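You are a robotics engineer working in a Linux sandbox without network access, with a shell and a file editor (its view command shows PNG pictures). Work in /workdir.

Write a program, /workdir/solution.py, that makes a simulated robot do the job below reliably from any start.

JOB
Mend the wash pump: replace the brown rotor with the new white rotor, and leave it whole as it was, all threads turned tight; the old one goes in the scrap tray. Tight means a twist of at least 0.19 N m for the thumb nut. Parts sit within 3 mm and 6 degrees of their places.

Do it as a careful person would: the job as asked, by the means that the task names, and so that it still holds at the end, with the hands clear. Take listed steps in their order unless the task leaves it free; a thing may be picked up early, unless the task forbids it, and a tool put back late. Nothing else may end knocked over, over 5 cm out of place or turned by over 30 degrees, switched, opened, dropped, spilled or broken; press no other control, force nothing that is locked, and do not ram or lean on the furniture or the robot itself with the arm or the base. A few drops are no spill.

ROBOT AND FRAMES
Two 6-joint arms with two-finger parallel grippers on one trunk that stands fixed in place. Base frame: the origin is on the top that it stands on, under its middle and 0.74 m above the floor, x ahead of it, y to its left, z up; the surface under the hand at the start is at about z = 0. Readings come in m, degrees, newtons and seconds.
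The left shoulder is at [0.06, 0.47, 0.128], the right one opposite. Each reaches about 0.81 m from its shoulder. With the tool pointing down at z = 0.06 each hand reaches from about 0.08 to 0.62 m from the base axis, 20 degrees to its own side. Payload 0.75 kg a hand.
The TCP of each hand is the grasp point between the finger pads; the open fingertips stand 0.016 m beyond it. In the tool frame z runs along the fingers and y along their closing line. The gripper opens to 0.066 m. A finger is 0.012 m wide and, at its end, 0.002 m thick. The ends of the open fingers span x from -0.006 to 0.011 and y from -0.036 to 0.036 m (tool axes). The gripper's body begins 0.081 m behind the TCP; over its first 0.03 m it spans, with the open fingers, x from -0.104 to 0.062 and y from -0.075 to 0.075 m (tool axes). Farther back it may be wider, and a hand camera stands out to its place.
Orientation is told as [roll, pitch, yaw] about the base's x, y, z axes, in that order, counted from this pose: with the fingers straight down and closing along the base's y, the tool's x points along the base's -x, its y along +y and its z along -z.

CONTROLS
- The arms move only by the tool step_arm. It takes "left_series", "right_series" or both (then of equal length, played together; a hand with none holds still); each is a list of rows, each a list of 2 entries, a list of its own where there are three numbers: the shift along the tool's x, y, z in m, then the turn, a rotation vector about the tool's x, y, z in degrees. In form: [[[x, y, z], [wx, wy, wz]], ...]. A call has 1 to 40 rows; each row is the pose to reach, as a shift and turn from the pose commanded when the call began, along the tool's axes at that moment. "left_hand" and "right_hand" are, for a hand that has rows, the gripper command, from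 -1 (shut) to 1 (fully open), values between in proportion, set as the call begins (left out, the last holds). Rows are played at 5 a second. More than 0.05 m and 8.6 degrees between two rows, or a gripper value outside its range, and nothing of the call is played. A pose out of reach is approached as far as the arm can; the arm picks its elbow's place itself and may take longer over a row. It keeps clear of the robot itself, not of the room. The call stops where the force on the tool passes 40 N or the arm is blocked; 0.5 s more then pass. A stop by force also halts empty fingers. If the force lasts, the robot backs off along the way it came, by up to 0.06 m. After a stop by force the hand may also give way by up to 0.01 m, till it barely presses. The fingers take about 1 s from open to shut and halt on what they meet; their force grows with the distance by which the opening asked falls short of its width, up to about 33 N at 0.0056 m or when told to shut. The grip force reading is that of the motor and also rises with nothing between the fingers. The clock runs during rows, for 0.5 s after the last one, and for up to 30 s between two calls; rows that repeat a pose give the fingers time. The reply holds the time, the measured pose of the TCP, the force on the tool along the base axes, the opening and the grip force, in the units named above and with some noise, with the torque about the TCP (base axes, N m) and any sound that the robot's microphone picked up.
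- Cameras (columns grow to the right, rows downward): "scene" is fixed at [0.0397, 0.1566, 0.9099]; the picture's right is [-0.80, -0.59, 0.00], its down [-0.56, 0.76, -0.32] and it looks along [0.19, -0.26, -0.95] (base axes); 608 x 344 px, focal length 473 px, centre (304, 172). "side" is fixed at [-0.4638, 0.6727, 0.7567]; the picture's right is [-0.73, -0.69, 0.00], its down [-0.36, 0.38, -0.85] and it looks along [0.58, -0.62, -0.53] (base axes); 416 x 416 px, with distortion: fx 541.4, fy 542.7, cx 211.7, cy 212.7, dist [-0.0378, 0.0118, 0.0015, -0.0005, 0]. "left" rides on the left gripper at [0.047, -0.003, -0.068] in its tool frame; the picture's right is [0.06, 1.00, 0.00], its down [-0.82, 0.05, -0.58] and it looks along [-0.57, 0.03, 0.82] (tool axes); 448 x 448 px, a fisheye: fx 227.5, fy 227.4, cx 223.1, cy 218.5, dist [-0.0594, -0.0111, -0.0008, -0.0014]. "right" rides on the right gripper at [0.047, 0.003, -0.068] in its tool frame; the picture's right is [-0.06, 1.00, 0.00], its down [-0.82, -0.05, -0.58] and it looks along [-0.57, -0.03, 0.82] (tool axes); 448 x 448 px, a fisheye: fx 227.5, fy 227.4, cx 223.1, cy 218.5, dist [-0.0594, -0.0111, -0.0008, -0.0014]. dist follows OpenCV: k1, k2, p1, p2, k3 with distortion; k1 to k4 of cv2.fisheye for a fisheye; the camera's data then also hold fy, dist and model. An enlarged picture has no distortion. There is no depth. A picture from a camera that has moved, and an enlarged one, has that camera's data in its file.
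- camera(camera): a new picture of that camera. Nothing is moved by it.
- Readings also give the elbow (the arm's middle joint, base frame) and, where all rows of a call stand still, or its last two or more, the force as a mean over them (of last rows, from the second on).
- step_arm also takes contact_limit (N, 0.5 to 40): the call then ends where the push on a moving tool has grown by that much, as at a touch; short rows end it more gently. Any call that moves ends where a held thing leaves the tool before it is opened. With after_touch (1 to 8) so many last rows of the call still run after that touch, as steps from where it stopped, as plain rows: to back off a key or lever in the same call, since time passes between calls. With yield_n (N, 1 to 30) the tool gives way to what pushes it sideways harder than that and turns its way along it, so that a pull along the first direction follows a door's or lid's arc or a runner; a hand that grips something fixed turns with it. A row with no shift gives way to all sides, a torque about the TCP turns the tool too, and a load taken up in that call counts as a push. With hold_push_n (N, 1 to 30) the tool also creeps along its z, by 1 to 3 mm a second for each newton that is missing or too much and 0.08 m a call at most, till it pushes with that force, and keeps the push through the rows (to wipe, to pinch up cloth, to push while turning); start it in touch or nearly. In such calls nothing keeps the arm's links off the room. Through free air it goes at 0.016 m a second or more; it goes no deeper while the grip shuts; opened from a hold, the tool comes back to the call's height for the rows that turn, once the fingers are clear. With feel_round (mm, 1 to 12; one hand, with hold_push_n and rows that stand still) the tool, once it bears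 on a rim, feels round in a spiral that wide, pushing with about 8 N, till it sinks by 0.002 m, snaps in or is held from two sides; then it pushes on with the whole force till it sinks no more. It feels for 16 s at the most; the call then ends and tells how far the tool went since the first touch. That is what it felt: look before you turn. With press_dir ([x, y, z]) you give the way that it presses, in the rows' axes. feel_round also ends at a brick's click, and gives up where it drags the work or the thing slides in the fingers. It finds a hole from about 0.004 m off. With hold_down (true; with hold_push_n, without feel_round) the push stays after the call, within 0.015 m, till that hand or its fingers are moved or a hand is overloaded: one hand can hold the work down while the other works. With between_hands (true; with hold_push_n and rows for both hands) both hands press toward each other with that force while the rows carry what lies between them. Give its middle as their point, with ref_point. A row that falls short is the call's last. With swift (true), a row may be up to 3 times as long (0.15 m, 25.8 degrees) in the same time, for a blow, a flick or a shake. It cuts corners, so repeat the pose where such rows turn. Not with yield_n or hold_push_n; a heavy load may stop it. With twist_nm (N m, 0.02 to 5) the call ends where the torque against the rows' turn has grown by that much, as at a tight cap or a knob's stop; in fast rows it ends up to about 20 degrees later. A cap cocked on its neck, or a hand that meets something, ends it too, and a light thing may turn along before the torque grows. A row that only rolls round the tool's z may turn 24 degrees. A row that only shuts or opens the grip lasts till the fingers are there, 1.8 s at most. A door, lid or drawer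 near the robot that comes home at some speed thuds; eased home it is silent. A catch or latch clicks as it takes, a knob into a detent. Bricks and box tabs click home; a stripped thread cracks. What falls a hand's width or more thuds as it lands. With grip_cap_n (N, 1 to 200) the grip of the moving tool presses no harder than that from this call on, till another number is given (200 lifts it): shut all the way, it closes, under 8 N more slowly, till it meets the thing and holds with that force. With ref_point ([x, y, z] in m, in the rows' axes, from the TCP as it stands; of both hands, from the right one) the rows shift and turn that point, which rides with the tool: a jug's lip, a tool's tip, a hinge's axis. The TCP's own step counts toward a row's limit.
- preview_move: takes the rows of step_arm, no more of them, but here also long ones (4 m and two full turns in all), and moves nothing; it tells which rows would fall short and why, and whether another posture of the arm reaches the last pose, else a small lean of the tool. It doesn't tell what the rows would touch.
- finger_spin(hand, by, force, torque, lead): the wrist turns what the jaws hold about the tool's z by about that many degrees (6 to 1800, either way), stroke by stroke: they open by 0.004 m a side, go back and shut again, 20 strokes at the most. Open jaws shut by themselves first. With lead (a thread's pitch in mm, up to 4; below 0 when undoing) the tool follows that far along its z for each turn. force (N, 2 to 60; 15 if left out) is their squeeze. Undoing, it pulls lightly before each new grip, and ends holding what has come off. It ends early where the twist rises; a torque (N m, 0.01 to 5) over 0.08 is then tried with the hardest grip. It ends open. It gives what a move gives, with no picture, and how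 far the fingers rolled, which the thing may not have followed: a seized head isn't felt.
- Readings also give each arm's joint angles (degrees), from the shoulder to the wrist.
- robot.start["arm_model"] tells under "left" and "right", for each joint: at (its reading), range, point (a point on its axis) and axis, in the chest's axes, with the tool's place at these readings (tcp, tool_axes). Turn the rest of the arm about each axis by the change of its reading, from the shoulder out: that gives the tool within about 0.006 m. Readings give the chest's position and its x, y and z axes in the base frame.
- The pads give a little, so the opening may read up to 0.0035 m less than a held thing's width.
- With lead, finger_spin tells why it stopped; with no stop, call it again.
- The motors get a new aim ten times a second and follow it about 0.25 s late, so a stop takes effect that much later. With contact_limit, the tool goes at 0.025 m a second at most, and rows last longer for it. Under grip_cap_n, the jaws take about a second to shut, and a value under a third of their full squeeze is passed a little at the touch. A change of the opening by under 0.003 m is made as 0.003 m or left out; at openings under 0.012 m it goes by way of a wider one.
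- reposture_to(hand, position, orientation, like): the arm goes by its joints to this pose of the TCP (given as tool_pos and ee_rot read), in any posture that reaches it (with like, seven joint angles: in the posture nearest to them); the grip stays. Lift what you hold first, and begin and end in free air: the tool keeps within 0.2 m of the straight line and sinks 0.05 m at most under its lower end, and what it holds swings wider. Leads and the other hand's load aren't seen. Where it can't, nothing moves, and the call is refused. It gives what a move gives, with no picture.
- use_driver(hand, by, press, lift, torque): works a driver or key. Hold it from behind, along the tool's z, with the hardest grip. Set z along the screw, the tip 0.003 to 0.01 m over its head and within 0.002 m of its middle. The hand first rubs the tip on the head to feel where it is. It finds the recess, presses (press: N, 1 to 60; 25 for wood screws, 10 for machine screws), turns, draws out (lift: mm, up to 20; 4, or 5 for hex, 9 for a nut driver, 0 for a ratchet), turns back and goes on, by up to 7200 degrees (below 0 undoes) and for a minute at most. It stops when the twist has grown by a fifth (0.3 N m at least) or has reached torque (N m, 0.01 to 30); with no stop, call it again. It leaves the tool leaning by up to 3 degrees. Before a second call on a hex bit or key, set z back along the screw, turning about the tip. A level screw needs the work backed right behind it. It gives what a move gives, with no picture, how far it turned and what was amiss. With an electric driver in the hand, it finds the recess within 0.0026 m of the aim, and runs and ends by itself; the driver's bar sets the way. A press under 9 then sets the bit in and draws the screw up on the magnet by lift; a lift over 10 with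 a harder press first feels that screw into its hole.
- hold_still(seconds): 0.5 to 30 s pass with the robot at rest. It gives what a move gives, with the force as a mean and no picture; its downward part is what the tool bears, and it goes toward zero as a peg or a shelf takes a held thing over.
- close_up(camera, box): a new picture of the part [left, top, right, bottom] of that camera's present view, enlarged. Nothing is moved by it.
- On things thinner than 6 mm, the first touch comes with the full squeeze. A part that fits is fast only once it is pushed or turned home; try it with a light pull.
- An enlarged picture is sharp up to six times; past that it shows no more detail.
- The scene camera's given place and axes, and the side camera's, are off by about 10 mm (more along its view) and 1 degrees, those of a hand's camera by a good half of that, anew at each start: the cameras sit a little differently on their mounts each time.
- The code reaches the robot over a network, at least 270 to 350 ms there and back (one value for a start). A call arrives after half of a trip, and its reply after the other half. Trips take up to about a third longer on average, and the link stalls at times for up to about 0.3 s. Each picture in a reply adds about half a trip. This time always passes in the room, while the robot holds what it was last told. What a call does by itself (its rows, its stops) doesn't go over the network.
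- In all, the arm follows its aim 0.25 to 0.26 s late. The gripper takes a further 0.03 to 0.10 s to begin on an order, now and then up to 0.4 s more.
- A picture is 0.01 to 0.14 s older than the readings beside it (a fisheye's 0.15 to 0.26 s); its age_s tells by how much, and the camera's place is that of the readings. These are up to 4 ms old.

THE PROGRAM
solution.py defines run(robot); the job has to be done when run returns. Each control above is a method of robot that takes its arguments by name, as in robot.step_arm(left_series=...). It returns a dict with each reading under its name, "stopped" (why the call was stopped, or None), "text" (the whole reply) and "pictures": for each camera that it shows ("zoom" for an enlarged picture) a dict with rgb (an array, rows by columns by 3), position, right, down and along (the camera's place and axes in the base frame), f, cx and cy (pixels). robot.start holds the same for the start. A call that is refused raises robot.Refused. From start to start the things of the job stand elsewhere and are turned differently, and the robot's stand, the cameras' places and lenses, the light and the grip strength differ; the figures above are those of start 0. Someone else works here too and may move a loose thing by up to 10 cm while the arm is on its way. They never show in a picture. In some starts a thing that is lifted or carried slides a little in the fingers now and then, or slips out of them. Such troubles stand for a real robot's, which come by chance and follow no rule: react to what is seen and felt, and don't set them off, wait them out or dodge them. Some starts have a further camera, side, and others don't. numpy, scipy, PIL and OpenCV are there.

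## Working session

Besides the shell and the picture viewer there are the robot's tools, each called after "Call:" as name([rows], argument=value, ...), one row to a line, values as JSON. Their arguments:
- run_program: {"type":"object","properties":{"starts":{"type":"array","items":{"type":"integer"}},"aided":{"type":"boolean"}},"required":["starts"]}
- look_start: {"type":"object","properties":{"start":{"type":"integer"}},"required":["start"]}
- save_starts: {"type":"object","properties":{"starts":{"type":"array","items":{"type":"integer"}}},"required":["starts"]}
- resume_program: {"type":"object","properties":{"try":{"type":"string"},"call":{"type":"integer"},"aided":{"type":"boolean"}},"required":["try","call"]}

Start 0 reads:
clock: 0.0
left_tool_pos: [0.3184, 0.1524, 0.231]
left_ee_rot: [0.9, 0.8, -0.2]
left_contact_force: [0.3, -0.3, -0.4]
left_torque: [0.04, -0.02, -0.02]
left_width: 0.0661
left_grip_force: 0.0
left_joint angles: [50.8, 10.7, 0.0, 75.6, 0.1, 94.9, 50.5]
left_elbow: [0.1321, 0.381, 0.4119]
right_tool_pos: [0.2679, -0.1058, 0.2831]
right_ee_rot: [-1.0, 0.7, 0.5]
right_contact_force: [-0.4, -0.6, -0.7]
right_torque: [0.02, -0.04, 0.01]
right_width: 0.0661
right_grip_force: 0.0
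right_joint angles: [60.2, 14.8, 0.0, 59.7, 0.1, 106.7, 59.7]
right_elbow: [0.1269, -0.3529, 0.403]
chest position: [-0.0001, 0.0002, 0.1281]
chest axes: [[1.0, 0.0, 0.0], [0.0, 1.0, 0.0], [0.0, 0.0, 1.0]]
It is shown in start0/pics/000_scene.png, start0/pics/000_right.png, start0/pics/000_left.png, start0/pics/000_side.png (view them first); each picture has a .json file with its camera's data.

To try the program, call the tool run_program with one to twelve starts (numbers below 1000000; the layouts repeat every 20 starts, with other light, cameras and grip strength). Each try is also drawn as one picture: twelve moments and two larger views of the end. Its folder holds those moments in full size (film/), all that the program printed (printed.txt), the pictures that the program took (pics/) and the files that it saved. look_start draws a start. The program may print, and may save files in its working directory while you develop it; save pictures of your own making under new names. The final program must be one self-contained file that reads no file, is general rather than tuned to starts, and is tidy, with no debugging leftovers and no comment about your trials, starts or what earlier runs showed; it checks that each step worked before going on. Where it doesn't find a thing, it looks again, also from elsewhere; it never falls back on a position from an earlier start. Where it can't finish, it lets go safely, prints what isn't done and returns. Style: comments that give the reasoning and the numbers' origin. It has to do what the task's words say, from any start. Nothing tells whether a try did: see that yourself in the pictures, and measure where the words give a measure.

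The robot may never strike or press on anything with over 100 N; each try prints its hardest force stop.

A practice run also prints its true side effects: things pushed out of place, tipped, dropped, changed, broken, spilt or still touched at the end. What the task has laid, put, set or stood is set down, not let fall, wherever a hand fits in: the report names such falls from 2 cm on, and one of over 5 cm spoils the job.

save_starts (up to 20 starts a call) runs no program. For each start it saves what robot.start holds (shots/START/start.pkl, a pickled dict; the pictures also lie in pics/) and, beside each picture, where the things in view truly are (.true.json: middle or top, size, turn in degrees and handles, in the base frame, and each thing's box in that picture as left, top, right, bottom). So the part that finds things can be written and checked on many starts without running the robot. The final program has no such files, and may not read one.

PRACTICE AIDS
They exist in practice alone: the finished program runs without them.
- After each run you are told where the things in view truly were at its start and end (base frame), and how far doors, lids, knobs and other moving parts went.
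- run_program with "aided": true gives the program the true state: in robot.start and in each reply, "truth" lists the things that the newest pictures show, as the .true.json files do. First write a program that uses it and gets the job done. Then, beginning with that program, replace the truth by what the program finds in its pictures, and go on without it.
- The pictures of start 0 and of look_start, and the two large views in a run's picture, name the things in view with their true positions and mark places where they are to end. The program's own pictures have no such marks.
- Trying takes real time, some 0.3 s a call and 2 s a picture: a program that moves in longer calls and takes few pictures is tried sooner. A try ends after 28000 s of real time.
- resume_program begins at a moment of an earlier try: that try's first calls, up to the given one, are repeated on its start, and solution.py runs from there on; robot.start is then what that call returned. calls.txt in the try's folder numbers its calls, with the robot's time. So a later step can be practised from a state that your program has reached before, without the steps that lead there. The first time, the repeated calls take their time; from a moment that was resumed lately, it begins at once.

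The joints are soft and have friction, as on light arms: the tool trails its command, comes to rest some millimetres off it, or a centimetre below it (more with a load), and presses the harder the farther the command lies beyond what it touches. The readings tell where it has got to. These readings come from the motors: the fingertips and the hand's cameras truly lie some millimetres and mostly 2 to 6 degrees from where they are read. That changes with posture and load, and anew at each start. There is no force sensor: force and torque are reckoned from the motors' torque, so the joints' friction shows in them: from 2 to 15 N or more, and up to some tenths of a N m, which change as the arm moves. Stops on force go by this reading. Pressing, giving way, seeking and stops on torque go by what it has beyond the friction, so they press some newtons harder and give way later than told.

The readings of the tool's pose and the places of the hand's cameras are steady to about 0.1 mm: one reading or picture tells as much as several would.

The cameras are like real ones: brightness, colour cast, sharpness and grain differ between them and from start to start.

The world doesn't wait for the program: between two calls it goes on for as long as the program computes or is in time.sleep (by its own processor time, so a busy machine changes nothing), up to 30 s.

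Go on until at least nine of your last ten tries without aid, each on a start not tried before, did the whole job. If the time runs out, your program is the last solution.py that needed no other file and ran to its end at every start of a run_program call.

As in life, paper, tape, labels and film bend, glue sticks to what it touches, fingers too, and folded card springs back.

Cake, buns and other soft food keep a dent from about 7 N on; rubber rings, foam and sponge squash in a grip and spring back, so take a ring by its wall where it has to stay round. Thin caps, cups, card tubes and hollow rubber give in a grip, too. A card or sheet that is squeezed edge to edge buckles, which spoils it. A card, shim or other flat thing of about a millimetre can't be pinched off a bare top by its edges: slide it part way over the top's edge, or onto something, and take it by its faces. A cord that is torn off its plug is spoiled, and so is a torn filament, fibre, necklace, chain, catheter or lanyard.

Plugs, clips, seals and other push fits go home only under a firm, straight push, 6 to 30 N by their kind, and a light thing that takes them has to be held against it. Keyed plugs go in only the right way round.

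```bash
cd /workdir; ls -laR . | head -50; cat start0/pics/*.json; nproc; free -g; python3 -c "import cv2, scipy, numpy; print(cv2.__version__, scipy.__version__, numpy.__version__)"; python3 --version; pip list 2>/dev/null
```

```text
.:
total 16
drwxr-xr-x  4 agent agent 4096 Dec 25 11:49 .
drwxr-xr-x 22 root  root  4096 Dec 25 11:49 ..
drwxr-xr-x  2 agent agent 4096 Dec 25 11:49 pics
drwxr-xr-x  3 agent agent 4096 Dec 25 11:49 start0

./pics:
total 8
drwxr-xr-x 2 agent agent 4096 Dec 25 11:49 .
drwxr-xr-x 4 agent agent 4096 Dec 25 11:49 ..

./start0:
total 12
drwxr-xr-x 3 agent agent 4096 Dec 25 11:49 .
drwxr-xr-x 4 agent agent 4096 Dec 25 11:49 ..
drwxr-xr-x 2 agent agent 4096 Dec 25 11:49 pics

./start0/pics:
total 1144
drwxr-xr-x 2 agent agent   4096 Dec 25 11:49 .
drwxr-xr-x 3 agent agent   4096 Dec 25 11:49 ..
-rw-r--r-- 1 agent agent    275 Jan  1  1970 000_left.json
-rw-r--r-- 1 agent agent 234830 Jan  1  1970 000_left.png
-rw-r--r-- 1 agent agent    278 Jan  1  1970 000_right.json
-rw-r--r-- 1 agent agent 291354 Jan  1  1970 000_right.png
-rw-r--r-- 1 agent agent    197 Jan  1  1970 000_scene.json
-rw-r--r-- 1 agent agent 329873 Jan  1  1970 000_scene.png
-rw-r--r-- 1 agent agent    278 Jan  1  1970 000_side.json
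-rw-r--r-- 1 agent agent 281634 Jan  1  1970 000_side.png
{"position": [0.2725, 0.149, 0.3001], "right": [-0.055, 0.9983, 0.0189], "down": [0.8246, 0.0348, 0.5647], "along": [0.5631, 0.0466, -0.8251], "f": 227.5, "cx": 223.1, "cy": 218.5, "fy": 227.4, "dist": [-0.0594, -0.0111, -0.0008, -0.0014], "model": "fisheye", "age_s": 0.215}{"position": [0.222, -0.1013, 0.3527], "right": [0.0516, 0.9985, -0.0155], "down": [0.8234, -0.0338, 0.5665], "along": [0.5652, -0.042, -0.8239], "f": 227.5, "cx": 223.1, "cy": 218.5, "fy": 227.4, "dist": [-0.0594, -0.0111, -0.0008, -0.0014], "model": "fisheye", "age_s": 0.233}{"position": [0.0397, 0.1566, 0.9099], "right": [-0.804, -0.5946, 0.0], "down": [-0.5631, 0.7615, -0.3208], "along": [0.1907, -0.258, -0.9471], "f": 472.6, "cx": 304.0, "cy": 172.0, "age_s": 0.035}{"position": [-0.4638, 0.6727, 0.7567], "right": [-0.7277, -0.6859, 0.0], "down": [-0.3624, 0.3844, -0.849], "along": [0.5824, -0.6178, -0.5283], "f": 541.4, "cx": 211.7, "cy": 212.7, "fy": 542.7, "dist": [-0.0378, 0.0118, 0.0015, -0.0005, 0], "model": "radial", "age_s": 0.041}2
               total        used        free      shared  buff/cache   available
Mem:               3           0           3           0           0           3
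Swap:              0           0           0
4.12.0 1.16.1 2.3.5
Python 3.13.15
```

View /workdir/start0/pics/000_scene.png

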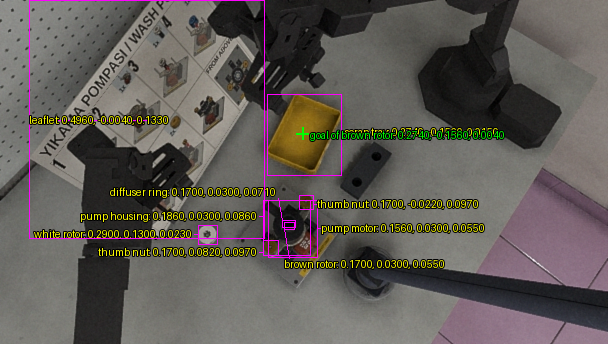

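View /workdir/start0/pics/000_right.png

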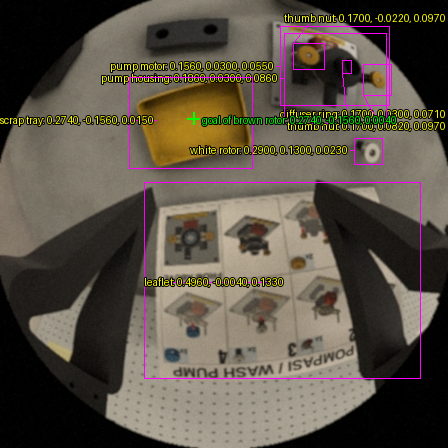

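View /workdir/start0/pics/000_left.png

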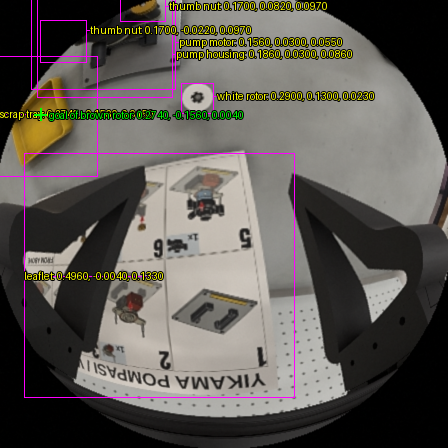

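View /workdir/start0/pics/000_side.png

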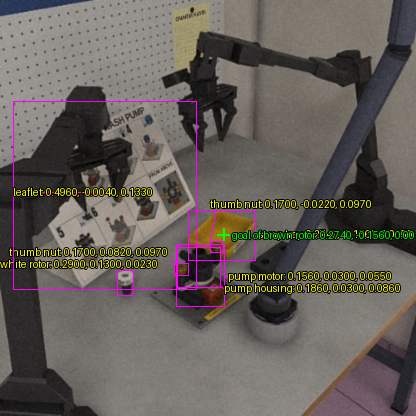

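Call:
save_starts(starts=[0,1,2,3,4,5,6,7,8,9,10,11,12,13,14,15,16,17,18,19])

```text
shots/0: start.pkl, pics/000_scene.true.json, pics/000_right.true.json, pics/000_left.true.json, pics/000_side.true.json
shots/1: start.pkl, pics/000_scene.true.json, pics/000_right.true.json, pics/000_left.true.json, pics/000_side.true.json
shots/2: start.pkl, pics/000_scene.true.json, pics/000_right.true.json, pics/000_left.true.json, pics/000_side.true.json
shots/3: start.pkl, pics/000_scene.true.json, pics/000_right.true.json, pics/000_left.true.json, pics/000_side.true.json
shots/4: start.pkl, pics/000_scene.true.json, pics/000_right.true.json, pics/000_left.true.json, pics/000_side.true.json
shots/5: start.pkl, pics/000_scene.true.json, pics/000_right.true.json, pics/000_left.true.json, pics/000_side.true.json
shots/6: start.pkl, pics/000_scene.true.json, pics/000_right.true.json, pics/000_left.true.json, pics/000_side.true.json
shots/7: start.pkl, pics/000_scene.true.json, pics/000_right.true.json, pics/000_left.true.json, pics/000_side.true.json
shots/8: start.pkl, pics/000_scene.true.json, pics/000_right.true.json, pics/000_left.true.json, pics/000_side.true.json
shots/9: start.pkl, pics/000_scene.true.json, pics/000_right.true.json, pics/000_left.true.json, pics/000_side.true.json
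shots/10: start.pkl, pics/000_scene.true.json, pics/000_right.true.json, pics/000_left.true.json, pics/000_side.true.json
shots/11: start.pkl, pics/000_scene.true.json, pics/000_right.true.json, pics/000_left.true.json, pics/000_side.true.json
shots/12: start.pkl, pics/000_scene.true.json, pics/000_right.true.json, pics/000_left.true.json, pics/000_side.true.json
shots/13: start.pkl, pics/000_scene.true.json, pics/000_right.true.json, pics/000_left.true.json, pics/000_side.true.json
shots/14: start.pkl, pics/000_scene.true.json, pics/000_right.true.json, pics/000_left.true.json, pics/000_side.true.json
shots/15: start.pkl, pics/000_scene.true.json, pics/000_right.true.json, pics/000_left.true.json, pics/000_side.true.json
shots/16: start.pkl, pics/000_scene.true.json, pics/000_right.true.json, pics/000_left.true.json, pics/000_side.true.json
shots/17: start.pkl, pics/000_scene.true.json, pics/000_right.true.json, pics/000_left.true.json, pics/000_side.true.json
shots/18: start.pkl, pics/000_scene.true.json, pics/000_right.true.json, pics/000_left.true.json, pics/000_side.true.json
shots/19: start.pkl, pics/000_scene.true.json, pics/000_right.true.json, pics/000_left.true.json, pics/000_side.true.json
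```

```bash
cd /workdir; ls shots/0 shots/0/pics; cat shots/0/pics/000_scene.true.json; echo; python3 -c "
import pickle
d=pickle.load(open('shots/0/start.pkl','rb'))
for k,v in d.items():
    if k=='pictures':
        for c,p in v.items(): print(c,{a:(b if a!='rgb' else b.shape) for a,b in p.items()})
    else: print(k,repr(v))
"
```

```text
shots/0:
pics
start.pkl

shots/0/pics:
000_left.json
000_left.png
000_left.true.json
000_right.json
000_right.png
000_right.true.json
000_scene.json
000_scene.png
000_scene.true.json
000_side.json
000_side.png
000_side.true.json
{"time_s": 0.0, "things": [{"name": "pump motor", "centre": [0.156, 0.03, 0.055], "size": [0.122, 0.091, 0.094], "yaw": -90.0, "tilt": 0, "foot_top_z": [0.008, 0.102], "box": [268, 200, 317, 257]}, {"name": "white rotor", "centre": [0.29, 0.13, 0.023], "size": [0.034, 0.034, 0.046], "yaw": -134.0, "tilt": 0, "foot_top_z": [0.0, 0.046], "box": [198, 225, 217, 244]}, {"name": "diffuser ring", "centre": [0.17, 0.03, 0.071], "size": [0.046, 0.046, 0.025], "yaw": -90.0, "tilt": 0, "foot_top_z": [0.058, 0.083], "box": [282, 220, 295, 227]}, {"name": "pump housing", "centre": [0.186, 0.03, 0.086], "size": [0.12, 0.09, 0.056], "yaw": -90.0, "tilt": 0, "foot_top_z": [0.058, 0.114], "box": [263, 200, 310, 255]}, {"name": "thumb nut", "centre": [0.17, 0.082, 0.097], "size": [0.025, 0.025, 0.014], "yaw": -90.0, "tilt": 0, "foot_top_z": [0.09, 0.104], "box": [263, 240, 278, 255]}, {"name": "thumb nut", "centre": [0.17, -0.022, 0.097], "size": [0.025, 0.025, 0.014], "yaw": -90.0, "tilt": 0, "foot_top_z": [0.09, 0.104], "box": [299, 195, 313, 209]}, {"name": "brown rotor", "centre": [0.17, 0.03, 0.055], "size": [0.034, 0.034, 0.046], "yaw": -90.0, "tilt": 0, "foot_top_z": [0.032, 0.078], "box": [284, 222, 294, 229]}, {"name":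 "scrap", "top": [0.274, -0.156, 0.004], "size": [0.144, 0.104], "yaw": -77.0}, {"name": "leaflet", "centre": [0.496, -0.004, 0.133], "size": [0.42, 0.193, 0.265], "yaw": -81.0, "tilt": 0, "foot_top_z": [0.0, 0.265], "box": [29, 0, 264, 238]}, {"name": "scrap tray", "centre": [0.274, -0.156, 0.015], "size": [0.15, 0.11, 0.03], "yaw": -77.0, "tilt": 0, "foot_top_z": [0.0, 0.03], "box": [267, 94, 341, 175]}]}
stopped None
text 'clock: 0.0\nleft_tool_pos: [0.3184, 0.1524, 0.231]\nleft_ee_rot: [0.9, 0.8, -0.2]\nleft_contact_force: [0.3, -0.3, -0.4]\nleft_torque: [0.04, -0.02, -0.02]\nleft_width: 0.0661\nleft_grip_force: 0.0\nleft_joint angles: [50.8, 10.7, 0.0, 75.6, 0.1, 94.9, 50.5]\nleft_elbow: [0.1321, 0.381, 0.4119]\nright_tool_pos: [0.2679, -0.1058, 0.2831]\nright_ee_rot: [-1.0, 0.7, 0.5]\nright_contact_force: [-0.4, -0.6, -0.7]\nright_torque: [0.02, -0.04, 0.01]\nright_width: 0.0661\nright_grip_force: 0.0\nright_joint angles: [60.2, 14.8, 0.0, 59.7, 0.1, 106.7, 59.7]\nright_elbow: [0.1269, -0.3529, 0.403]\nchest position: [-0.0001, 0.0002, 0.1281]\nchest axes: [[1.0, 0.0, 0.0], [0.0, 1.0, 0.0], [0.0, 0.0, 1.0]]'
clock 0.0
left_tool_pos [0.3184, 0.1524, 0.231]
left_ee_rot [0.9, 0.8, -0.2]
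left_contact_force [0.3, -0.3, -0.4]
left_torque [0.04, -0.02, -0.02]
left_width 0.0661
left_grip_force 0.0
left_joint angles [50.8, 10.7, 0.0, 75.6, 0.1, 94.9, 50.5]
left_elbow [0.1321, 0.381, 0.4119]
right_tool_pos [0.2679, -0.1058, 0.2831]
right_ee_rot [-1.0, 0.7, 0.5]
right_contact_force [-0.4, -0.6, -0.7]
right_torque [0.02, -0.04, 0.01]
right_width 0.0661
right_grip_force 0.0
right_joint angles [60.2, 14.8, 0.0, 59.7, 0.1, 106.7, 59.7]
right_elbow [0.1269, -0.3529, 0.403]
chest position [-0.0001, 0.0002, 0.1281]
chest axes [[1.0, 0.0, 0.0], [0.0, 1.0, 0.0], [0.0, 0.0, 1.0]]
scene {'position': array([0.0397, 0.1566, 0.9099]), 'right': array([-0.804 , -0.5946,  0.    ]), 'down': array([-0.5631,  0.7615, -0.3208]), 'along': array([ 0.1907, -0.258 , -0.9471]), 'f': 472.6, 'cx': 304.0, 'cy': 172.0, 'age_s': 0.035, 'rgb': (344, 608, 3)}
right {'position': array([ 0.222 , -0.1013,  0.3527]), 'right': array([ 0.0516,  0.9985, -0.0155]), 'down': array([ 0.8234, -0.0338,  0.5665]), 'along': array([ 0.5652, -0.042 , -0.8239]), 'f': 227.5, 'cx': 223.1, 'cy': 218.5, 'fy': 227.4, 'dist': array([-0.0594, -0.0111, -0.0008, -0.0014]), 'model': 'fisheye', 'age_s': 0.233, 'rgb': (448, 448, 3)}
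left {'position': array([0.2725, 0.149 , 0.3001]), 'right': array([-0.055 ,  0.9983,  0.0189]), 'down': array([0.8246, 0.0348, 0.5647]), 'along': array([ 0.5631,  0.0466, -0.8251]), 'f': 227.5, 'cx': 223.1, 'cy': 218.5, 'fy': 227.4, 'dist': array([-0.0594, -0.0111, -0.0008, -0.0014]), 'model': 'fisheye', 'age_s': 0.215, 'rgb': (448, 448, 3)}
side {'position': array([-0.4638,  0.6727,  0.7567]), 'right': array([-0.7277, -0.6859,  0.    ]), 'down': array([-0.3624,  0.3844, -0.849 ]), 'along': array([ 0.5824, -0.6178, -0.5283]), 'f': 541.4, 'cx': 211.7, 'cy': 212.7, 'fy': 542.7, 'dist': array([-0.0378,  0.0118,  0.0015, -0.0005,  0.    ]), 'model': 'radial', 'age_s': 0.041, 'rgb': (416, 416, 3)}
arm_model {'left': {'at': [50.82, 10.75, 0.0, 75.64, 0.06, 94.87, 50.53], 'range': [[-175.0, 175.0], [-104.0, 70.0], [0.0, 0.0], [2.0, 178.0], [-175.0, 175.0], [-105.0, 126.0], [-175.0, 175.0]], 'point': [[0.06, 0.47, -0.048], [0.06, 0.47, 0.0], [0.06, 0.47, 0.0], [0.1323, 0.3813, 0.2837], [0.2584, 0.2266, 0.2963], [0.3215, 0.1492, 0.3026], [0.3199, 0.1509, 0.1978]], 'axis': [[0.0, 0.0, -1.0], [0.7751, 0.6318, 0.0], [0.0, 0.0, 0.0], [0.7751, 0.6318, 0.0], [-0.6305, 0.7736, -0.063], [0.7752, 0.6317, -0.001], [0.0147, -0.0163, 0.9998]], 'slides': [False, False, False, False, False, False, False], 'tcp': [0.3186, 0.1525, 0.1029], 'tool_axes': [[-0.9999, 0.0042, 0.0139], [0.0045, 0.9999, 0.0163], [-0.0139, 0.0163, -0.9998]]}, 'right': {'at': [60.22, 14.81, 0.0, 59.71, 0.13, 106.66, 59.72], 'range': [[-175.0, 175.0], [-104.0, 70.0], [0.0, 0.0], [2.0, 178.0], [-175.0, 175.0], [-105.0, 126.0], [-175.0, 175.0]], 'point': [[0.06, -0.47, -0.048], [0.06, -0.47, 0.0], [0.06, -0.47, 0.0], [0.1267, -0.3535, 0.2748], [0.2224, -0.1862, 0.3282], [0.2703, -0.1025, 0.3549], [0.269, -0.1043, 0.2502]],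 'axis': [[0.0, 0.0, 1.0], [-0.8679, 0.4967, 0.0], [0.0, 0.0, 0.0], [-0.8679, 0.4967, 0.0], [0.4787, 0.8364, 0.2668], [-0.8682, 0.4962, 0.0022], [-0.0122, -0.0169, -0.9998]], 'slides': [False, False, False, False, False, False, False], 'tcp': [0.2679, -0.1059, 0.1552], 'tool_axes': [[-0.9999, -0.0084, 0.0115], [-0.0086, 0.9998, -0.0168], [-0.0114, -0.0169, -0.9998]]}}
```

```bash
cd /workdir; cat > summ.py <<'E'
import json,glob,pickle
for s in range(20):
    th={}
    for f in glob.glob(f'shots/{s}/pics/*.true.json'):
        for t in json.load(open(f))['things']:
            th[(t['name'],tuple(t.get('centre',t.get('top'))))]=t
    d=pickle.load(open(f'shots/{s}/start.pkl','rb'))
    print('==',s,list(d['pictures']),d['left_tool_pos'],d['right_tool_pos'],d['chest position'],d['pictures']['scene']['position'],d['pictures']['scene']['f'])
    for k in sorted(th):
        t=th[k]; print('   ',k,t['size'],t['yaw'],t.get('foot_top_z'))
E
python3 summ.py
```

```text
== 0 ['scene', 'right', 'left', 'side'] [0.3184, 0.1524, 0.231] [0.2679, -0.1058, 0.2831] [-0.0001, 0.0002, 0.1281] [0.0397 0.1566 0.9099] 472.6
    ('brown rotor', (0.17, 0.03, 0.055)) [0.034, 0.034, 0.046] -90.0 [0.032, 0.078]
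    ('diffuser ring', (0.17, 0.03, 0.071)) [0.046, 0.046, 0.025] -90.0 [0.058, 0.083]
    ('leaflet', (0.496, -0.004, 0.133)) [0.42, 0.193, 0.265] -81.0 [0.0, 0.265]
    ('pump housing', (0.186, 0.03, 0.086)) [0.12, 0.09, 0.056] -90.0 [0.058, 0.114]
    ('pump motor', (0.156, 0.03, 0.055)) [0.122, 0.091, 0.094] -90.0 [0.008, 0.102]
    ('scrap', (0.274, -0.156, 0.004)) [0.144, 0.104] -77.0 None
    ('scrap tray', (0.274, -0.156, 0.015)) [0.15, 0.11, 0.03] -77.0 [0.0, 0.03]
    ('thumb nut', (0.17, -0.022, 0.097)) [0.025, 0.025, 0.014] -90.0 [0.09, 0.104]
    ('thumb nut', (0.17, 0.082, 0.097)) [0.025, 0.025, 0.014] -90.0 [0.09, 0.104]
    ('white rotor', (0.29, 0.13, 0.023)) [0.034, 0.034, 0.046] -134.0 [0.0, 0.046]
== 1 ['scene', 'right', 'left', 'side'] [0.3266, 0.1342, 0.231] [0.3303, -0.1222, 0.2307] [0.0003, 0.0001, 0.1279] [ 0.0804 -0.073   0.9767] 382.6
    ('brown rotor', (0.22, 0.03, 0.055)) [0.034, 0.034, 0.046] -90.0 [0.032, 0.078]
    ('diffuser ring', (0.22, 0.03, 0.071)) [0.046, 0.046, 0.025] -90.0 [0.058, 0.083]
    ('leaflet', (0.594, -0.086, 0.133)) [0.42, 0.193, 0.265] -83.0 [0.0, 0.265]
    ('pump housing', (0.236, 0.03, 0.086)) [0.12, 0.09, 0.056] -90.0 [0.058, 0.114]
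    ('pump motor', (0.206, 0.03, 0.055)) [0.122, 0.091, 0.094] -90.0 [0.008, 0.102]
    ('scrap', (0.335, -0.171, 0.004)) [0.144, 0.104] -96.0 None
    ('scrap tray', (0.335, -0.171, 0.015)) [0.15, 0.11, 0.03] -96.0 [0.0, 0.03]
    ('thumb nut', (0.22, -0.022, 0.097)) [0.025, 0.025, 0.014] -90.0 [0.09, 0.104]
    ('thumb nut', (0.22, 0.082, 0.097)) [0.025, 0.025, 0.014] -90.0 [0.09, 0.104]
    ('white rotor', (0.155, -0.1, 0.023)) [0.034, 0.034, 0.046] -164.0 [0.0, 0.046]
== 2 ['scene', 'right', 'left', 'side'] [0.3494, 0.2288, 0.2318] [0.2845, -0.0429, 0.2543] [-0.0001, -0.0001, 0.1279] [-0.0762  0.1598  0.9163] 452.2
    ('brown rotor', (0.17, 0.08, 0.055)) [0.034, 0.034, 0.046] -90.0 [0.032, 0.078]
    ('diffuser ring', (0.17, 0.08, 0.071)) [0.046, 0.046, 0.025] -90.0 [0.058, 0.083]
    ('leaflet', (0.456, -0.013, 0.133)) [0.42, 0.193, 0.265] -83.0 [0.0, 0.265]
    ('pump housing', (0.186, 0.08, 0.086)) [0.12, 0.09, 0.056] -90.0 [0.058, 0.114]
    ('pump motor', (0.156, 0.08, 0.055)) [0.122, 0.091, 0.094] -90.0 [0.008, 0.102]
    ('scrap', (0.23, -0.181, 0.004)) [0.144, 0.104] -82.0 None
    ('scrap tray', (0.23, -0.181, 0.015)) [0.15, 0.11, 0.03] -82.0 [0.0, 0.03]
    ('thumb nut', (0.17, 0.028, 0.097)) [0.025, 0.025, 0.014] -90.0 [0.09, 0.104]
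    ('thumb nut', (0.17, 0.132, 0.097)) [0.025, 0.025, 0.014] -90.0 [0.09, 0.104]
    ('white rotor', (0.076, 0.204, 0.023)) [0.034, 0.034, 0.046] -120.0 [0.0, 0.046]
== 3 ['scene', 'right', 'left', 'side'] [0.3881, 0.382, 0.2578] [0.347, -0.0555, 0.229] [-0.0, -0.0, 0.1281] [-0.0796 -0.1831  1.2749] 472.6
    ('leaflet', (0.569, 0.14, 0.133)) [0.42, 0.193, 0.265] -93.0 [0.0, 0.265]
    ('pump housing', (0.236, 0.08, 0.086)) [0.12, 0.09, 0.056] -90.0 [0.058, 0.114]
    ('pump motor', (0.206, 0.08, 0.055)) [0.122, 0.091, 0.094] -90.0 [0.008, 0.102]
    ('scrap', (0.355, -0.044, 0.004)) [0.144, 0.104] -111.0 None
    ('scrap tray', (0.355, -0.044, 0.015)) [0.15, 0.11, 0.03] -111.0 [0.0, 0.03]
    ('thumb nut', (0.22, 0.028, 0.097)) [0.025, 0.025, 0.014] -90.0 [0.09, 0.104]
    ('thumb nut', (0.22, 0.132, 0.097)) [0.025, 0.025, 0.014] -90.0 [0.09, 0.104]
    ('white rotor', (0.095, 0.059, 0.023)) [0.034, 0.034, 0.046] 41.0 [0.0, 0.046]
== 4 ['scene', 'right', 'left', 'side'] [0.2835, 0.2126, 0.2996] [0.3396, -0.0928, 0.2301] [0.0, -0.0, 0.128] [-0.105  -0.1157  1.2367] 472.6
    ('diffuser ring', (0.27, 0.08, 0.071)) [0.046, 0.046, 0.025] -90.0 [0.058, 0.083]
    ('leaflet', (0.596, 0.031, 0.133)) [0.42, 0.193, 0.265] -85.0 [0.0, 0.265]
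    ('pump housing', (0.286, 0.08, 0.086)) [0.12, 0.09, 0.056] -90.0 [0.058, 0.114]
    ('pump motor', (0.256, 0.08, 0.055)) [0.122, 0.091, 0.094] -90.0 [0.008, 0.102]
    ('scrap', (0.314, -0.162, 0.004)) [0.144, 0.104] -104.0 None
    ('scrap tray', (0.314, -0.162, 0.015)) [0.15, 0.11, 0.03] -104.0 [0.0, 0.03]
    ('thumb nut', (0.27, 0.028, 0.097)) [0.025, 0.025, 0.014] -90.0 [0.09, 0.104]
    ('thumb nut', (0.27, 0.132, 0.097)) [0.025, 0.025, 0.014] -90.0 [0.09, 0.104]
    ('white rotor', (0.381, 0.216, 0.023)) [0.034, 0.034, 0.046] 173.0 [0.0, 0.046]
== 5 ['scene', 'right', 'left', 'side'] [0.3253, 0.2635, 0.2899] [0.2836, -0.0453, 0.2637] [0.0001, 0.0002, 0.1279] [0.0224 0.3898 1.215 ] 472.6
    ('diffuser ring', (0.27, 0.08, 0.071)) [0.046, 0.046, 0.025] -90.0 [0.058, 0.083]
    ('leaflet', (0.559, -0.042, 0.133)) [0.42, 0.193, 0.265] -100.0 [0.0, 0.265]
    ('pump housing', (0.286, 0.08, 0.086)) [0.12, 0.09, 0.056] -90.0 [0.058, 0.114]
    ('pump motor', (0.256, 0.08, 0.055)) [0.122, 0.091, 0.094] -90.0 [0.008, 0.102]
    ('scrap', (0.31, -0.131, 0.004)) [0.144, 0.104] -95.0 None
    ('scrap tray', (0.31, -0.131, 0.015)) [0.15, 0.11, 0.03] -95.0 [0.0, 0.03]
    ('thumb nut', (0.27, 0.028, 0.097)) [0.025, 0.025, 0.014] -90.0 [0.09, 0.104]
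    ('thumb nut', (0.27, 0.132, 0.097)) [0.025, 0.025, 0.014] -90.0 [0.09, 0.104]
    ('white rotor', (0.209, -0.045, 0.023)) [0.034, 0.034, 0.046] -46.0 [0.0, 0.046]
== 6 ['scene', 'right', 'left', 'side'] [0.3187, 0.1533, 0.2306] [0.3135, -0.1608, 0.2309] [0.0001, -0.0001, 0.128] [ 0.0329 -0.0512  0.9824] 452.1
    ('brown rotor', (0.22, 0.03, 0.055)) [0.034, 0.034, 0.046] -90.0 [0.032, 0.078]
    ('diffuser ring', (0.22, 0.03, 0.071)) [0.046, 0.046, 0.025] -90.0 [0.058, 0.083]
    ('leaflet', (0.523, 0.112, 0.133)) [0.42, 0.193, 0.265] -81.0 [0.0, 0.265]
    ('pump housing', (0.236, 0.03, 0.086)) [0.12, 0.09, 0.056] -90.0 [0.058, 0.114]
    ('pump motor', (0.206, 0.03, 0.055)) [0.122, 0.091, 0.094] -90.0 [0.008, 0.102]
    ('scrap', (0.34, -0.218, 0.004)) [0.144, 0.104] -90.0 None
    ('scrap tray', (0.34, -0.218, 0.015)) [0.15, 0.11, 0.03] -90.0 [0.0, 0.03]
    ('thumb nut', (0.22, -0.022, 0.097)) [0.025, 0.025, 0.014] -90.0 [0.09, 0.104]
    ('thumb nut', (0.22, 0.082, 0.097)) [0.025, 0.025, 0.014] -90.0 [0.09, 0.104]
    ('white rotor', (0.332, -0.035, 0.023)) [0.034, 0.034, 0.046] -126.0 [0.0, 0.046]
== 7 ['scene', 'right', 'left', 'side'] [0.2727, 0.0962, 0.2793] [0.3356, -0.1052, 0.2303] [-0.0, 0.0, 0.1279] [ 0.0148 -0.0804  1.2771] 472.6
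    ('brown rotor', (0.27, 0.03, 0.055)) [0.034, 0.034, 0.046] -90.0 [0.032, 0.078]
    ('diffuser ring', (0.27, 0.03, 0.071)) [0.046, 0.046, 0.025] -90.0 [0.058, 0.083]
    ('leaflet', (0.642, 0.013, 0.133)) [0.42, 0.193, 0.265] -83.0 [0.0, 0.265]
    ('pump housing', (0.286, 0.03, 0.086)) [0.12, 0.09, 0.056] -90.0 [0.058, 0.114]
    ('pump motor', (0.256, 0.03, 0.055)) [0.122, 0.091, 0.094] -90.0 [0.008, 0.102]
    ('scrap', (0.429, -0.148, 0.004)) [0.144, 0.104] -96.0 None
    ('scrap tray', (0.429, -0.148, 0.015)) [0.15, 0.11, 0.03] -96.0 [0.0, 0.03]
    ('thumb nut', (0.27, -0.022, 0.097)) [0.025, 0.025, 0.014] -90.0 [0.09, 0.104]
    ('thumb nut', (0.27, 0.082, 0.097)) [0.025, 0.025, 0.014] -90.0 [0.09, 0.104]
    ('white rotor', (0.069, -0.113, 0.023)) [0.034, 0.034, 0.046] 151.0 [0.0, 0.046]
== 8 ['scene', 'right', 'left', 'side'] [0.3474, 0.3077, 0.232] [0.3483, -0.0446, 0.2285] [0.0001, 0.0002, 0.128] [0.1059 0.2173 0.9916] 453.8
    ('brown rotor', (0.27, 0.13, 0.055)) [0.034, 0.034, 0.046] -90.0 [0.032, 0.078]
    ('leaflet', (0.653, 0.18, 0.133)) [0.42, 0.193, 0.265] -85.0 [0.0, 0.265]
    ('pump housing', (0.286, 0.13, 0.086)) [0.12, 0.09, 0.056] -90.0 [0.058, 0.114]
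    ('pump motor', (0.256, 0.13, 0.055)) [0.122, 0.091, 0.094] -90.0 [0.008, 0.102]
    ('scrap', (0.301, -0.148, 0.004)) [0.144, 0.104] -116.0 None
    ('scrap tray', (0.301, -0.148, 0.015)) [0.15, 0.11, 0.03] -116.0 [0.0, 0.03]
    ('thumb nut', (0.27, 0.078, 0.097)) [0.025, 0.025, 0.014] -90.0 [0.09, 0.104]
    ('thumb nut', (0.27, 0.182, 0.097)) [0.025, 0.025, 0.014] -90.0 [0.09, 0.104]
    ('white rotor', (0.168, 0.05, 0.023)) [0.034, 0.034, 0.046] 107.0 [0.0, 0.046]
== 9 ['scene', 'right', 'left', 'side'] [0.2869, 0.0267, 0.2499] [0.3722, -0.3041, 0.2319] [-0.0, -0.0002, 0.1279] [-0.0993 -0.0622  0.875 ] 415.0
    ('brown rotor', (0.17, -0.02, 0.055)) [0.034, 0.034, 0.046] -90.0 [0.032, 0.078]
    ('diffuser ring', (0.17, -0.02, 0.071)) [0.046, 0.046, 0.025] -90.0 [0.058, 0.083]
    ('leaflet', (0.457, -0.06, 0.133)) [0.42, 0.193, 0.265] -77.0 [0.0, 0.265]
    ('pump housing', (0.186, -0.02, 0.086)) [0.12, 0.09, 0.056] -90.0 [0.058, 0.114]
    ('pump motor', (0.155, -0.02, 0.055)) [0.122, 0.091, 0.094] -90.0 [0.008, 0.102]
    ('scrap', (0.235, -0.247, 0.004)) [0.144, 0.104] -86.0 None
    ('scrap tray', (0.235, -0.247, 0.015)) [0.15, 0.11, 0.03] -86.0 [0.0, 0.03]
    ('thumb nut', (0.17, -0.072, 0.097)) [0.025, 0.025, 0.014] -90.0 [0.09, 0.104]
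    ('thumb nut', (0.17, 0.032, 0.097)) [0.025, 0.025, 0.014] -90.0 [0.09, 0.104]
    ('white rotor', (0.274, -0.123, 0.023)) [0.034, 0.034, 0.046] -96.0 [0.0, 0.046]
== 10 ['scene', 'right', 'left', 'side'] [0.3146, 0.1616, 0.2541] [0.3367, -0.1005, 0.2293] [-0.0001, -0.0001, 0.1279] [0.092  0.1328 0.9655] 440.8
    ('brown rotor', (0.27, 0.03, 0.055)) [0.034, 0.034, 0.046] -90.0 [0.032, 0.078]
    ('diffuser ring', (0.27, 0.03, 0.071)) [0.046, 0.046, 0.025] -90.0 [0.058, 0.083]
    ('leaflet', (0.588, 0.079, 0.133)) [0.42, 0.193, 0.265] -98.0 [0.0, 0.265]
    ('pump housing', (0.286, 0.03, 0.086)) [0.12, 0.09, 0.056] -90.0 [0.058, 0.114]
    ('pump motor', (0.256, 0.03, 0.055)) [0.122, 0.091, 0.094] -90.0 [0.008, 0.102]
    ('scrap', (0.358, -0.138, 0.004)) [0.144, 0.104] 13.0 None
    ('scrap tray', (0.358, -0.138, 0.015)) [0.15, 0.11, 0.03] 13.0 [0.0, 0.03]
    ('thumb nut', (0.27, -0.022, 0.097)) [0.025, 0.025, 0.014] -90.0 [0.09, 0.104]
    ('thumb nut', (0.27, 0.082, 0.097)) [0.025, 0.025, 0.014] -90.0 [0.09, 0.104]
    ('white rotor', (0.069, -0.068, 0.023)) [0.034, 0.034, 0.046] -33.0 [0.0, 0.046]
== 11 ['scene', 'right', 'left', 'side'] [0.3353, 0.3504, 0.3101] [0.3496, -0.0369, 0.2295] [0.0001, -0.0002, 0.1279] [0.1093 0.0657 0.9913] 411.0
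    ('brown rotor', (0.27, 0.13, 0.055)) [0.034, 0.034, 0.046] -90.0 [0.032, 0.078]
    ('leaflet', (0.641, 0.077, 0.133)) [0.42, 0.193, 0.265] -90.0 [0.0, 0.265]
    ('pump housing', (0.286, 0.13, 0.086)) [0.12, 0.09, 0.056] -90.0 [0.058, 0.114]
    ('pump motor', (0.256, 0.13, 0.055)) [0.122, 0.091, 0.094] -90.0 [0.008, 0.102]
    ('scrap', (0.453, -0.037, 0.004)) [0.144, 0.104] -80.0 None
    ('scrap tray', (0.453, -0.037, 0.015)) [0.15, 0.11, 0.03] -80.0 [0.0, 0.03]
    ('thumb nut', (0.27, 0.078, 0.097)) [0.025, 0.025, 0.014] -90.0 [0.09, 0.104]
    ('thumb nut', (0.27, 0.182, 0.097)) [0.025, 0.025, 0.014] -90.0 [0.09, 0.104]
    ('white rotor', (0.409, 0.112, 0.023)) [0.034, 0.034, 0.046] -76.0 [0.0, 0.046]
== 12 ['scene', 'right', 'left', 'side'] [0.3342, 0.1128, 0.2297] [0.3207, -0.1455, 0.231] [0.0002, -0.0001, 0.1279] [ 0.2193 -0.0834  0.965 ] 472.6
    ('brown rotor', (0.22, 0.03, 0.055)) [0.034, 0.034, 0.046] -90.0 [0.032, 0.078]
    ('diffuser ring', (0.22, 0.03, 0.071)) [0.046, 0.046, 0.025] -90.0 [0.058, 0.083]
    ('leaflet', (0.477, 0.014, 0.133)) [0.42, 0.193, 0.265] -90.0 [0.0, 0.265]
    ('pump housing', (0.236, 0.03, 0.086)) [0.12, 0.09, 0.056] -90.0 [0.058, 0.114]
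    ('pump motor', (0.206, 0.03, 0.055)) [0.122, 0.091, 0.094] -90.0 [0.008, 0.102]
    ('scrap', (0.27, -0.21, 0.004)) [0.144, 0.104] -97.0 None
    ('scrap tray', (0.27, -0.21, 0.015)) [0.15, 0.11, 0.03] -97.0 [0.0, 0.03]
    ('thumb nut', (0.22, -0.022, 0.097)) [0.025, 0.025, 0.014] -90.0 [0.09, 0.104]
    ('thumb nut', (0.22, 0.082, 0.097)) [0.025, 0.025, 0.014] -90.0 [0.09, 0.104]
    ('white rotor', (0.305, -0.065, 0.023)) [0.034, 0.034, 0.046] 40.0 [0.0, 0.046]
== 13 ['scene', 'right', 'left', 'side'] [0.2977, 0.1927, 0.2986] [0.3413, -0.0842, 0.2293] [0.0, 0.0001, 0.128] [-0.041  -0.2512  1.2343] 472.6
    ('brown rotor', (0.27, 0.08, 0.055)) [0.034, 0.034, 0.046] -90.0 [0.032, 0.078]
    ('diffuser ring', (0.27, 0.08, 0.071)) [0.046, 0.046, 0.025] -90.0 [0.058, 0.083]
    ('leaflet', (0.551, 0.018, 0.133)) [0.42, 0.193, 0.265] -82.0 [0.0, 0.265]
    ('pump housing', (0.286, 0.08, 0.086)) [0.12, 0.09, 0.056] -90.0 [0.058, 0.114]
    ('pump motor', (0.256, 0.08, 0.055)) [0.122, 0.091, 0.094] -90.0 [0.008, 0.102]
    ('scrap', (0.328, -0.17, 0.004)) [0.144, 0.104] -83.0 None
    ('scrap tray', (0.328, -0.17, 0.015)) [0.15, 0.11, 0.03] -83.0 [0.0, 0.03]
    ('thumb nut', (0.27, 0.028, 0.097)) [0.025, 0.025, 0.014] -90.0 [0.09, 0.104]
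    ('thumb nut', (0.27, 0.132, 0.097)) [0.025, 0.025, 0.014] -90.0 [0.09, 0.104]
    ('white rotor', (0.137, 0.128, 0.023)) [0.034, 0.034, 0.046] 77.0 [0.0, 0.046]
== 14 ['scene', 'right', 'left', 'side'] [0.2849, 0.2107, 0.2992] [0.3503, -0.0384, 0.2272] [-0.0001, -0.0, 0.128] [0.0884 0.1123 0.9333] 361.4
    ('brown rotor', (0.27, 0.13, 0.055)) [0.034, 0.034, 0.046] -90.0 [0.032, 0.078]
    ('diffuser ring', (0.27, 0.13, 0.071)) [0.046, 0.046, 0.025] -90.0 [0.058, 0.083]
    ('leaflet', (0.608, 0.014, 0.133)) [0.42, 0.193, 0.265] -80.0 [0.0, 0.265]
    ('pump housing', (0.286, 0.13, 0.086)) [0.12, 0.09, 0.056] -90.0 [0.058, 0.114]
    ('pump motor', (0.256, 0.13, 0.055)) [0.122, 0.091, 0.094] -90.0 [0.008, 0.102]
    ('scrap', (0.364, -0.123, 0.004)) [0.144, 0.104] -101.0 None
    ('scrap tray', (0.364, -0.123, 0.015)) [0.15, 0.11, 0.03] -101.0 [0.0, 0.03]
    ('thumb nut', (0.27, 0.078, 0.097)) [0.025, 0.025, 0.014] -90.0 [0.09, 0.104]
    ('thumb nut', (0.27, 0.182, 0.097)) [0.025, 0.025, 0.014] -90.0 [0.09, 0.104]
    ('white rotor', (0.102, -0.04, 0.023)) [0.034, 0.034, 0.046] -34.0 [0.0, 0.046]
== 15 ['scene', 'right', 'left', 'side'] [0.2858, 0.2103, 0.3162] [0.3434, -0.073, 0.2294] [-0.0, -0.0001, 0.128] [0.2156 0.1209 0.9932] 438.5
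    ('brown rotor', (0.27, 0.08, 0.055)) [0.034, 0.034, 0.046] -90.0 [0.032, 0.078]
    ('diffuser ring', (0.27, 0.08, 0.071)) [0.046, 0.046, 0.025] -90.0 [0.058, 0.083]
    ('leaflet', (0.584, 0.179, 0.133)) [0.42, 0.193, 0.265] -85.0 [0.0, 0.265]
    ('pump housing', (0.286, 0.08, 0.086)) [0.12, 0.09, 0.056] -90.0 [0.058, 0.114]
    ('pump motor', (0.256, 0.08, 0.055)) [0.122, 0.091, 0.094] -90.0 [0.008, 0.102]
    ('scrap', (0.348, -0.119, 0.004)) [0.144, 0.104] -69.0 None
    ('scrap tray', (0.348, -0.119, 0.015)) [0.15, 0.11, 0.03] -69.0 [0.0, 0.03]
    ('thumb nut', (0.27, 0.028, 0.097)) [0.025, 0.025, 0.014] -90.0 [0.09, 0.104]
    ('thumb nut', (0.27, 0.132, 0.097)) [0.025, 0.025, 0.014] -90.0 [0.09, 0.104]
    ('white rotor', (0.124, 0.066, 0.023)) [0.034, 0.034, 0.046] -78.0 [0.0, 0.046]
== 16 ['scene', 'right', 'left', 'side'] [0.3334, 0.1143, 0.2304] [0.3327, -0.1144, 0.2301] [0.0001, -0.0001, 0.1279] [ 0.2401 -0.029   1.0134] 472.6
    ('brown rotor', (0.17, 0.03, 0.055)) [0.034, 0.034, 0.046] -90.0 [0.032, 0.078]
    ('diffuser ring', (0.17, 0.03, 0.071)) [0.046, 0.046, 0.025] -90.0 [0.058, 0.083]
    ('leaflet', (0.52, 0.047, 0.133)) [0.42, 0.193, 0.265] -99.0 [0.0, 0.265]
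    ('pump housing', (0.186, 0.03, 0.086)) [0.12, 0.09, 0.056] -90.0 [0.058, 0.114]
    ('pump motor', (0.156, 0.03, 0.055)) [0.122, 0.091, 0.094] -90.0 [0.008, 0.102]
    ('scrap', (0.262, -0.177, 0.004)) [0.144, 0.104] -109.0 None
    ('scrap tray', (0.262, -0.177, 0.015)) [0.15, 0.11, 0.03] -109.0 [0.0, 0.03]
    ('thumb nut', (0.17, -0.022, 0.097)) [0.025, 0.025, 0.014] -90.0 [0.09, 0.104]
    ('thumb nut', (0.17, 0.082, 0.097)) [0.025, 0.025, 0.014] -90.0 [0.09, 0.104]
    ('white rotor', (-0.073, -0.117, 0.023)) [0.034, 0.034, 0.046] -5.0 [0.0, 0.046]
== 17 ['scene', 'right', 'left', 'side'] [0.29, 0.2032, 0.2749] [0.3402, -0.0876, 0.23] [0.0, 0.0002, 0.128] [-0.0895 -0.2951  1.2123] 472.6
    ('diffuser ring', (0.27, 0.08, 0.071)) [0.046, 0.046, 0.025] -90.0 [0.058, 0.083]
    ('leaflet', (0.561, -0.015, 0.133)) [0.42, 0.193, 0.265] -80.0 [0.0, 0.265]
    ('pump housing', (0.286, 0.08, 0.086)) [0.12, 0.09, 0.056] -90.0 [0.058, 0.114]
    ('pump motor', (0.256, 0.08, 0.055)) [0.122, 0.091, 0.094] -90.0 [0.008, 0.102]
    ('scrap', (0.338, -0.138, 0.004)) [0.144, 0.104] -85.0 None
    ('scrap tray', (0.338, -0.138, 0.015)) [0.15, 0.11, 0.03] -85.0 [0.0, 0.03]
    ('thumb nut', (0.27, 0.028, 0.097)) [0.025, 0.025, 0.014] -90.0 [0.09, 0.104]
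    ('thumb nut', (0.27, 0.132, 0.097)) [0.025, 0.025, 0.014] -90.0 [0.09, 0.104]
    ('white rotor', (0.177, -0.13, 0.023)) [0.034, 0.034, 0.046] 161.0 [0.0, 0.046]
== 18 ['scene', 'right', 'left', 'side'] [0.3542, 0.4694, 0.2763] [0.3946, -0.4699, 0.2023] [-0.0001, -0.0001, 0.128] [-0.2572  0.1442  1.4304] 472.6
    ('pump housing', (0.186, 0.13, 0.086)) [0.12, 0.09, 0.056] -90.0 [0.058, 0.114]
    ('pump motor', (0.156, 0.13, 0.055)) [0.122, 0.091, 0.094] -90.0 [0.008, 0.102]
    ('scrap', (0.214, -0.132, 0.004)) [0.144, 0.104] -108.0 None
    ('scrap tray', (0.214, -0.132, 0.015)) [0.15, 0.11, 0.03] -108.0 [0.0, 0.03]
    ('thumb nut', (0.17, 0.078, 0.097)) [0.025, 0.025, 0.014] -90.0 [0.09, 0.104]
    ('thumb nut', (0.17, 0.182, 0.097)) [0.025, 0.025, 0.014] -90.0 [0.09, 0.104]
    ('white rotor', (0.198, 0.021, 0.023)) [0.034, 0.034, 0.046] 103.0 [0.0, 0.046]
== 19 ['scene', 'right', 'left', 'side'] [0.3635, 0.3014, 0.2575] [0.3458, -0.0622, 0.229] [-0.0001, 0.0, 0.1279] [0.2887 0.1838 0.9724] 472.6
    ('brown rotor', (0.27, 0.08, 0.055)) [0.034, 0.034, 0.046] -90.0 [0.032, 0.078]
    ('diffuser ring', (0.27, 0.08, 0.071)) [0.046, 0.046, 0.025] -90.0 [0.058, 0.083]
    ('leaflet', (0.545, -0.003, 0.133)) [0.42, 0.193, 0.265] -82.0 [0.0, 0.265]
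    ('pump housing', (0.286, 0.08, 0.086)) [0.12, 0.09, 0.056] -90.0 [0.058, 0.114]
    ('pump motor', (0.256, 0.08, 0.055)) [0.122, 0.091, 0.094] -90.0 [0.008, 0.102]
    ('scrap', (0.326, -0.088, 0.004)) [0.144, 0.104] 81.0 None
    ('scrap tray', (0.326, -0.088, 0.015)) [0.15, 0.11, 0.03] 81.0 [0.0, 0.03]
    ('thumb nut', (0.27, 0.028, 0.097)) [0.025, 0.025, 0.014] -90.0 [0.09, 0.104]
    ('thumb nut', (0.27, 0.132, 0.097)) [0.025, 0.025, 0.014] -90.0 [0.09, 0.104]
    ('white rotor', (0.099, -0.131, 0.023)) [0.034, 0.034, 0.046] 88.0 [0.0, 0.046]
```

```bash
cd /workdir; python3 -c "
import pickle,numpy as np,cv2
ims=[]
for s in range(20):
    d=pickle.load(open(f'shots/{s}/start.pkl','rb'))
    im=d['pictures']['scene']['rgb'].copy(); print(im.shape)
    cv2.putText(im,str(s),(5,20),0,0.7,(255,0,0),2)
    ims.append(im)
for k in range(2):
    L=ims[k*10:k*10+10]+[ims[0]*0]*2
    cv2.imwrite(f'pics/scenes{k}.png',np.vstack([np.hstack(L[i*3:i*3+3]) for i in range(4)])[:,:,::-1])
"
```

```text
(344, 608, 3)
(344, 608, 3)
(344, 608, 3)
(344, 608, 3)
(344, 608, 3)
(344, 608, 3)
(344, 608, 3)
(344, 608, 3)
(344, 608, 3)
(344, 608, 3)
(344, 608, 3)
(344, 608, 3)
(344, 608, 3)
(344, 608, 3)
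(344, 608, 3)
(344, 608, 3)
(344, 608, 3)
(344, 608, 3)
(344, 608, 3)
(344, 608, 3)
```

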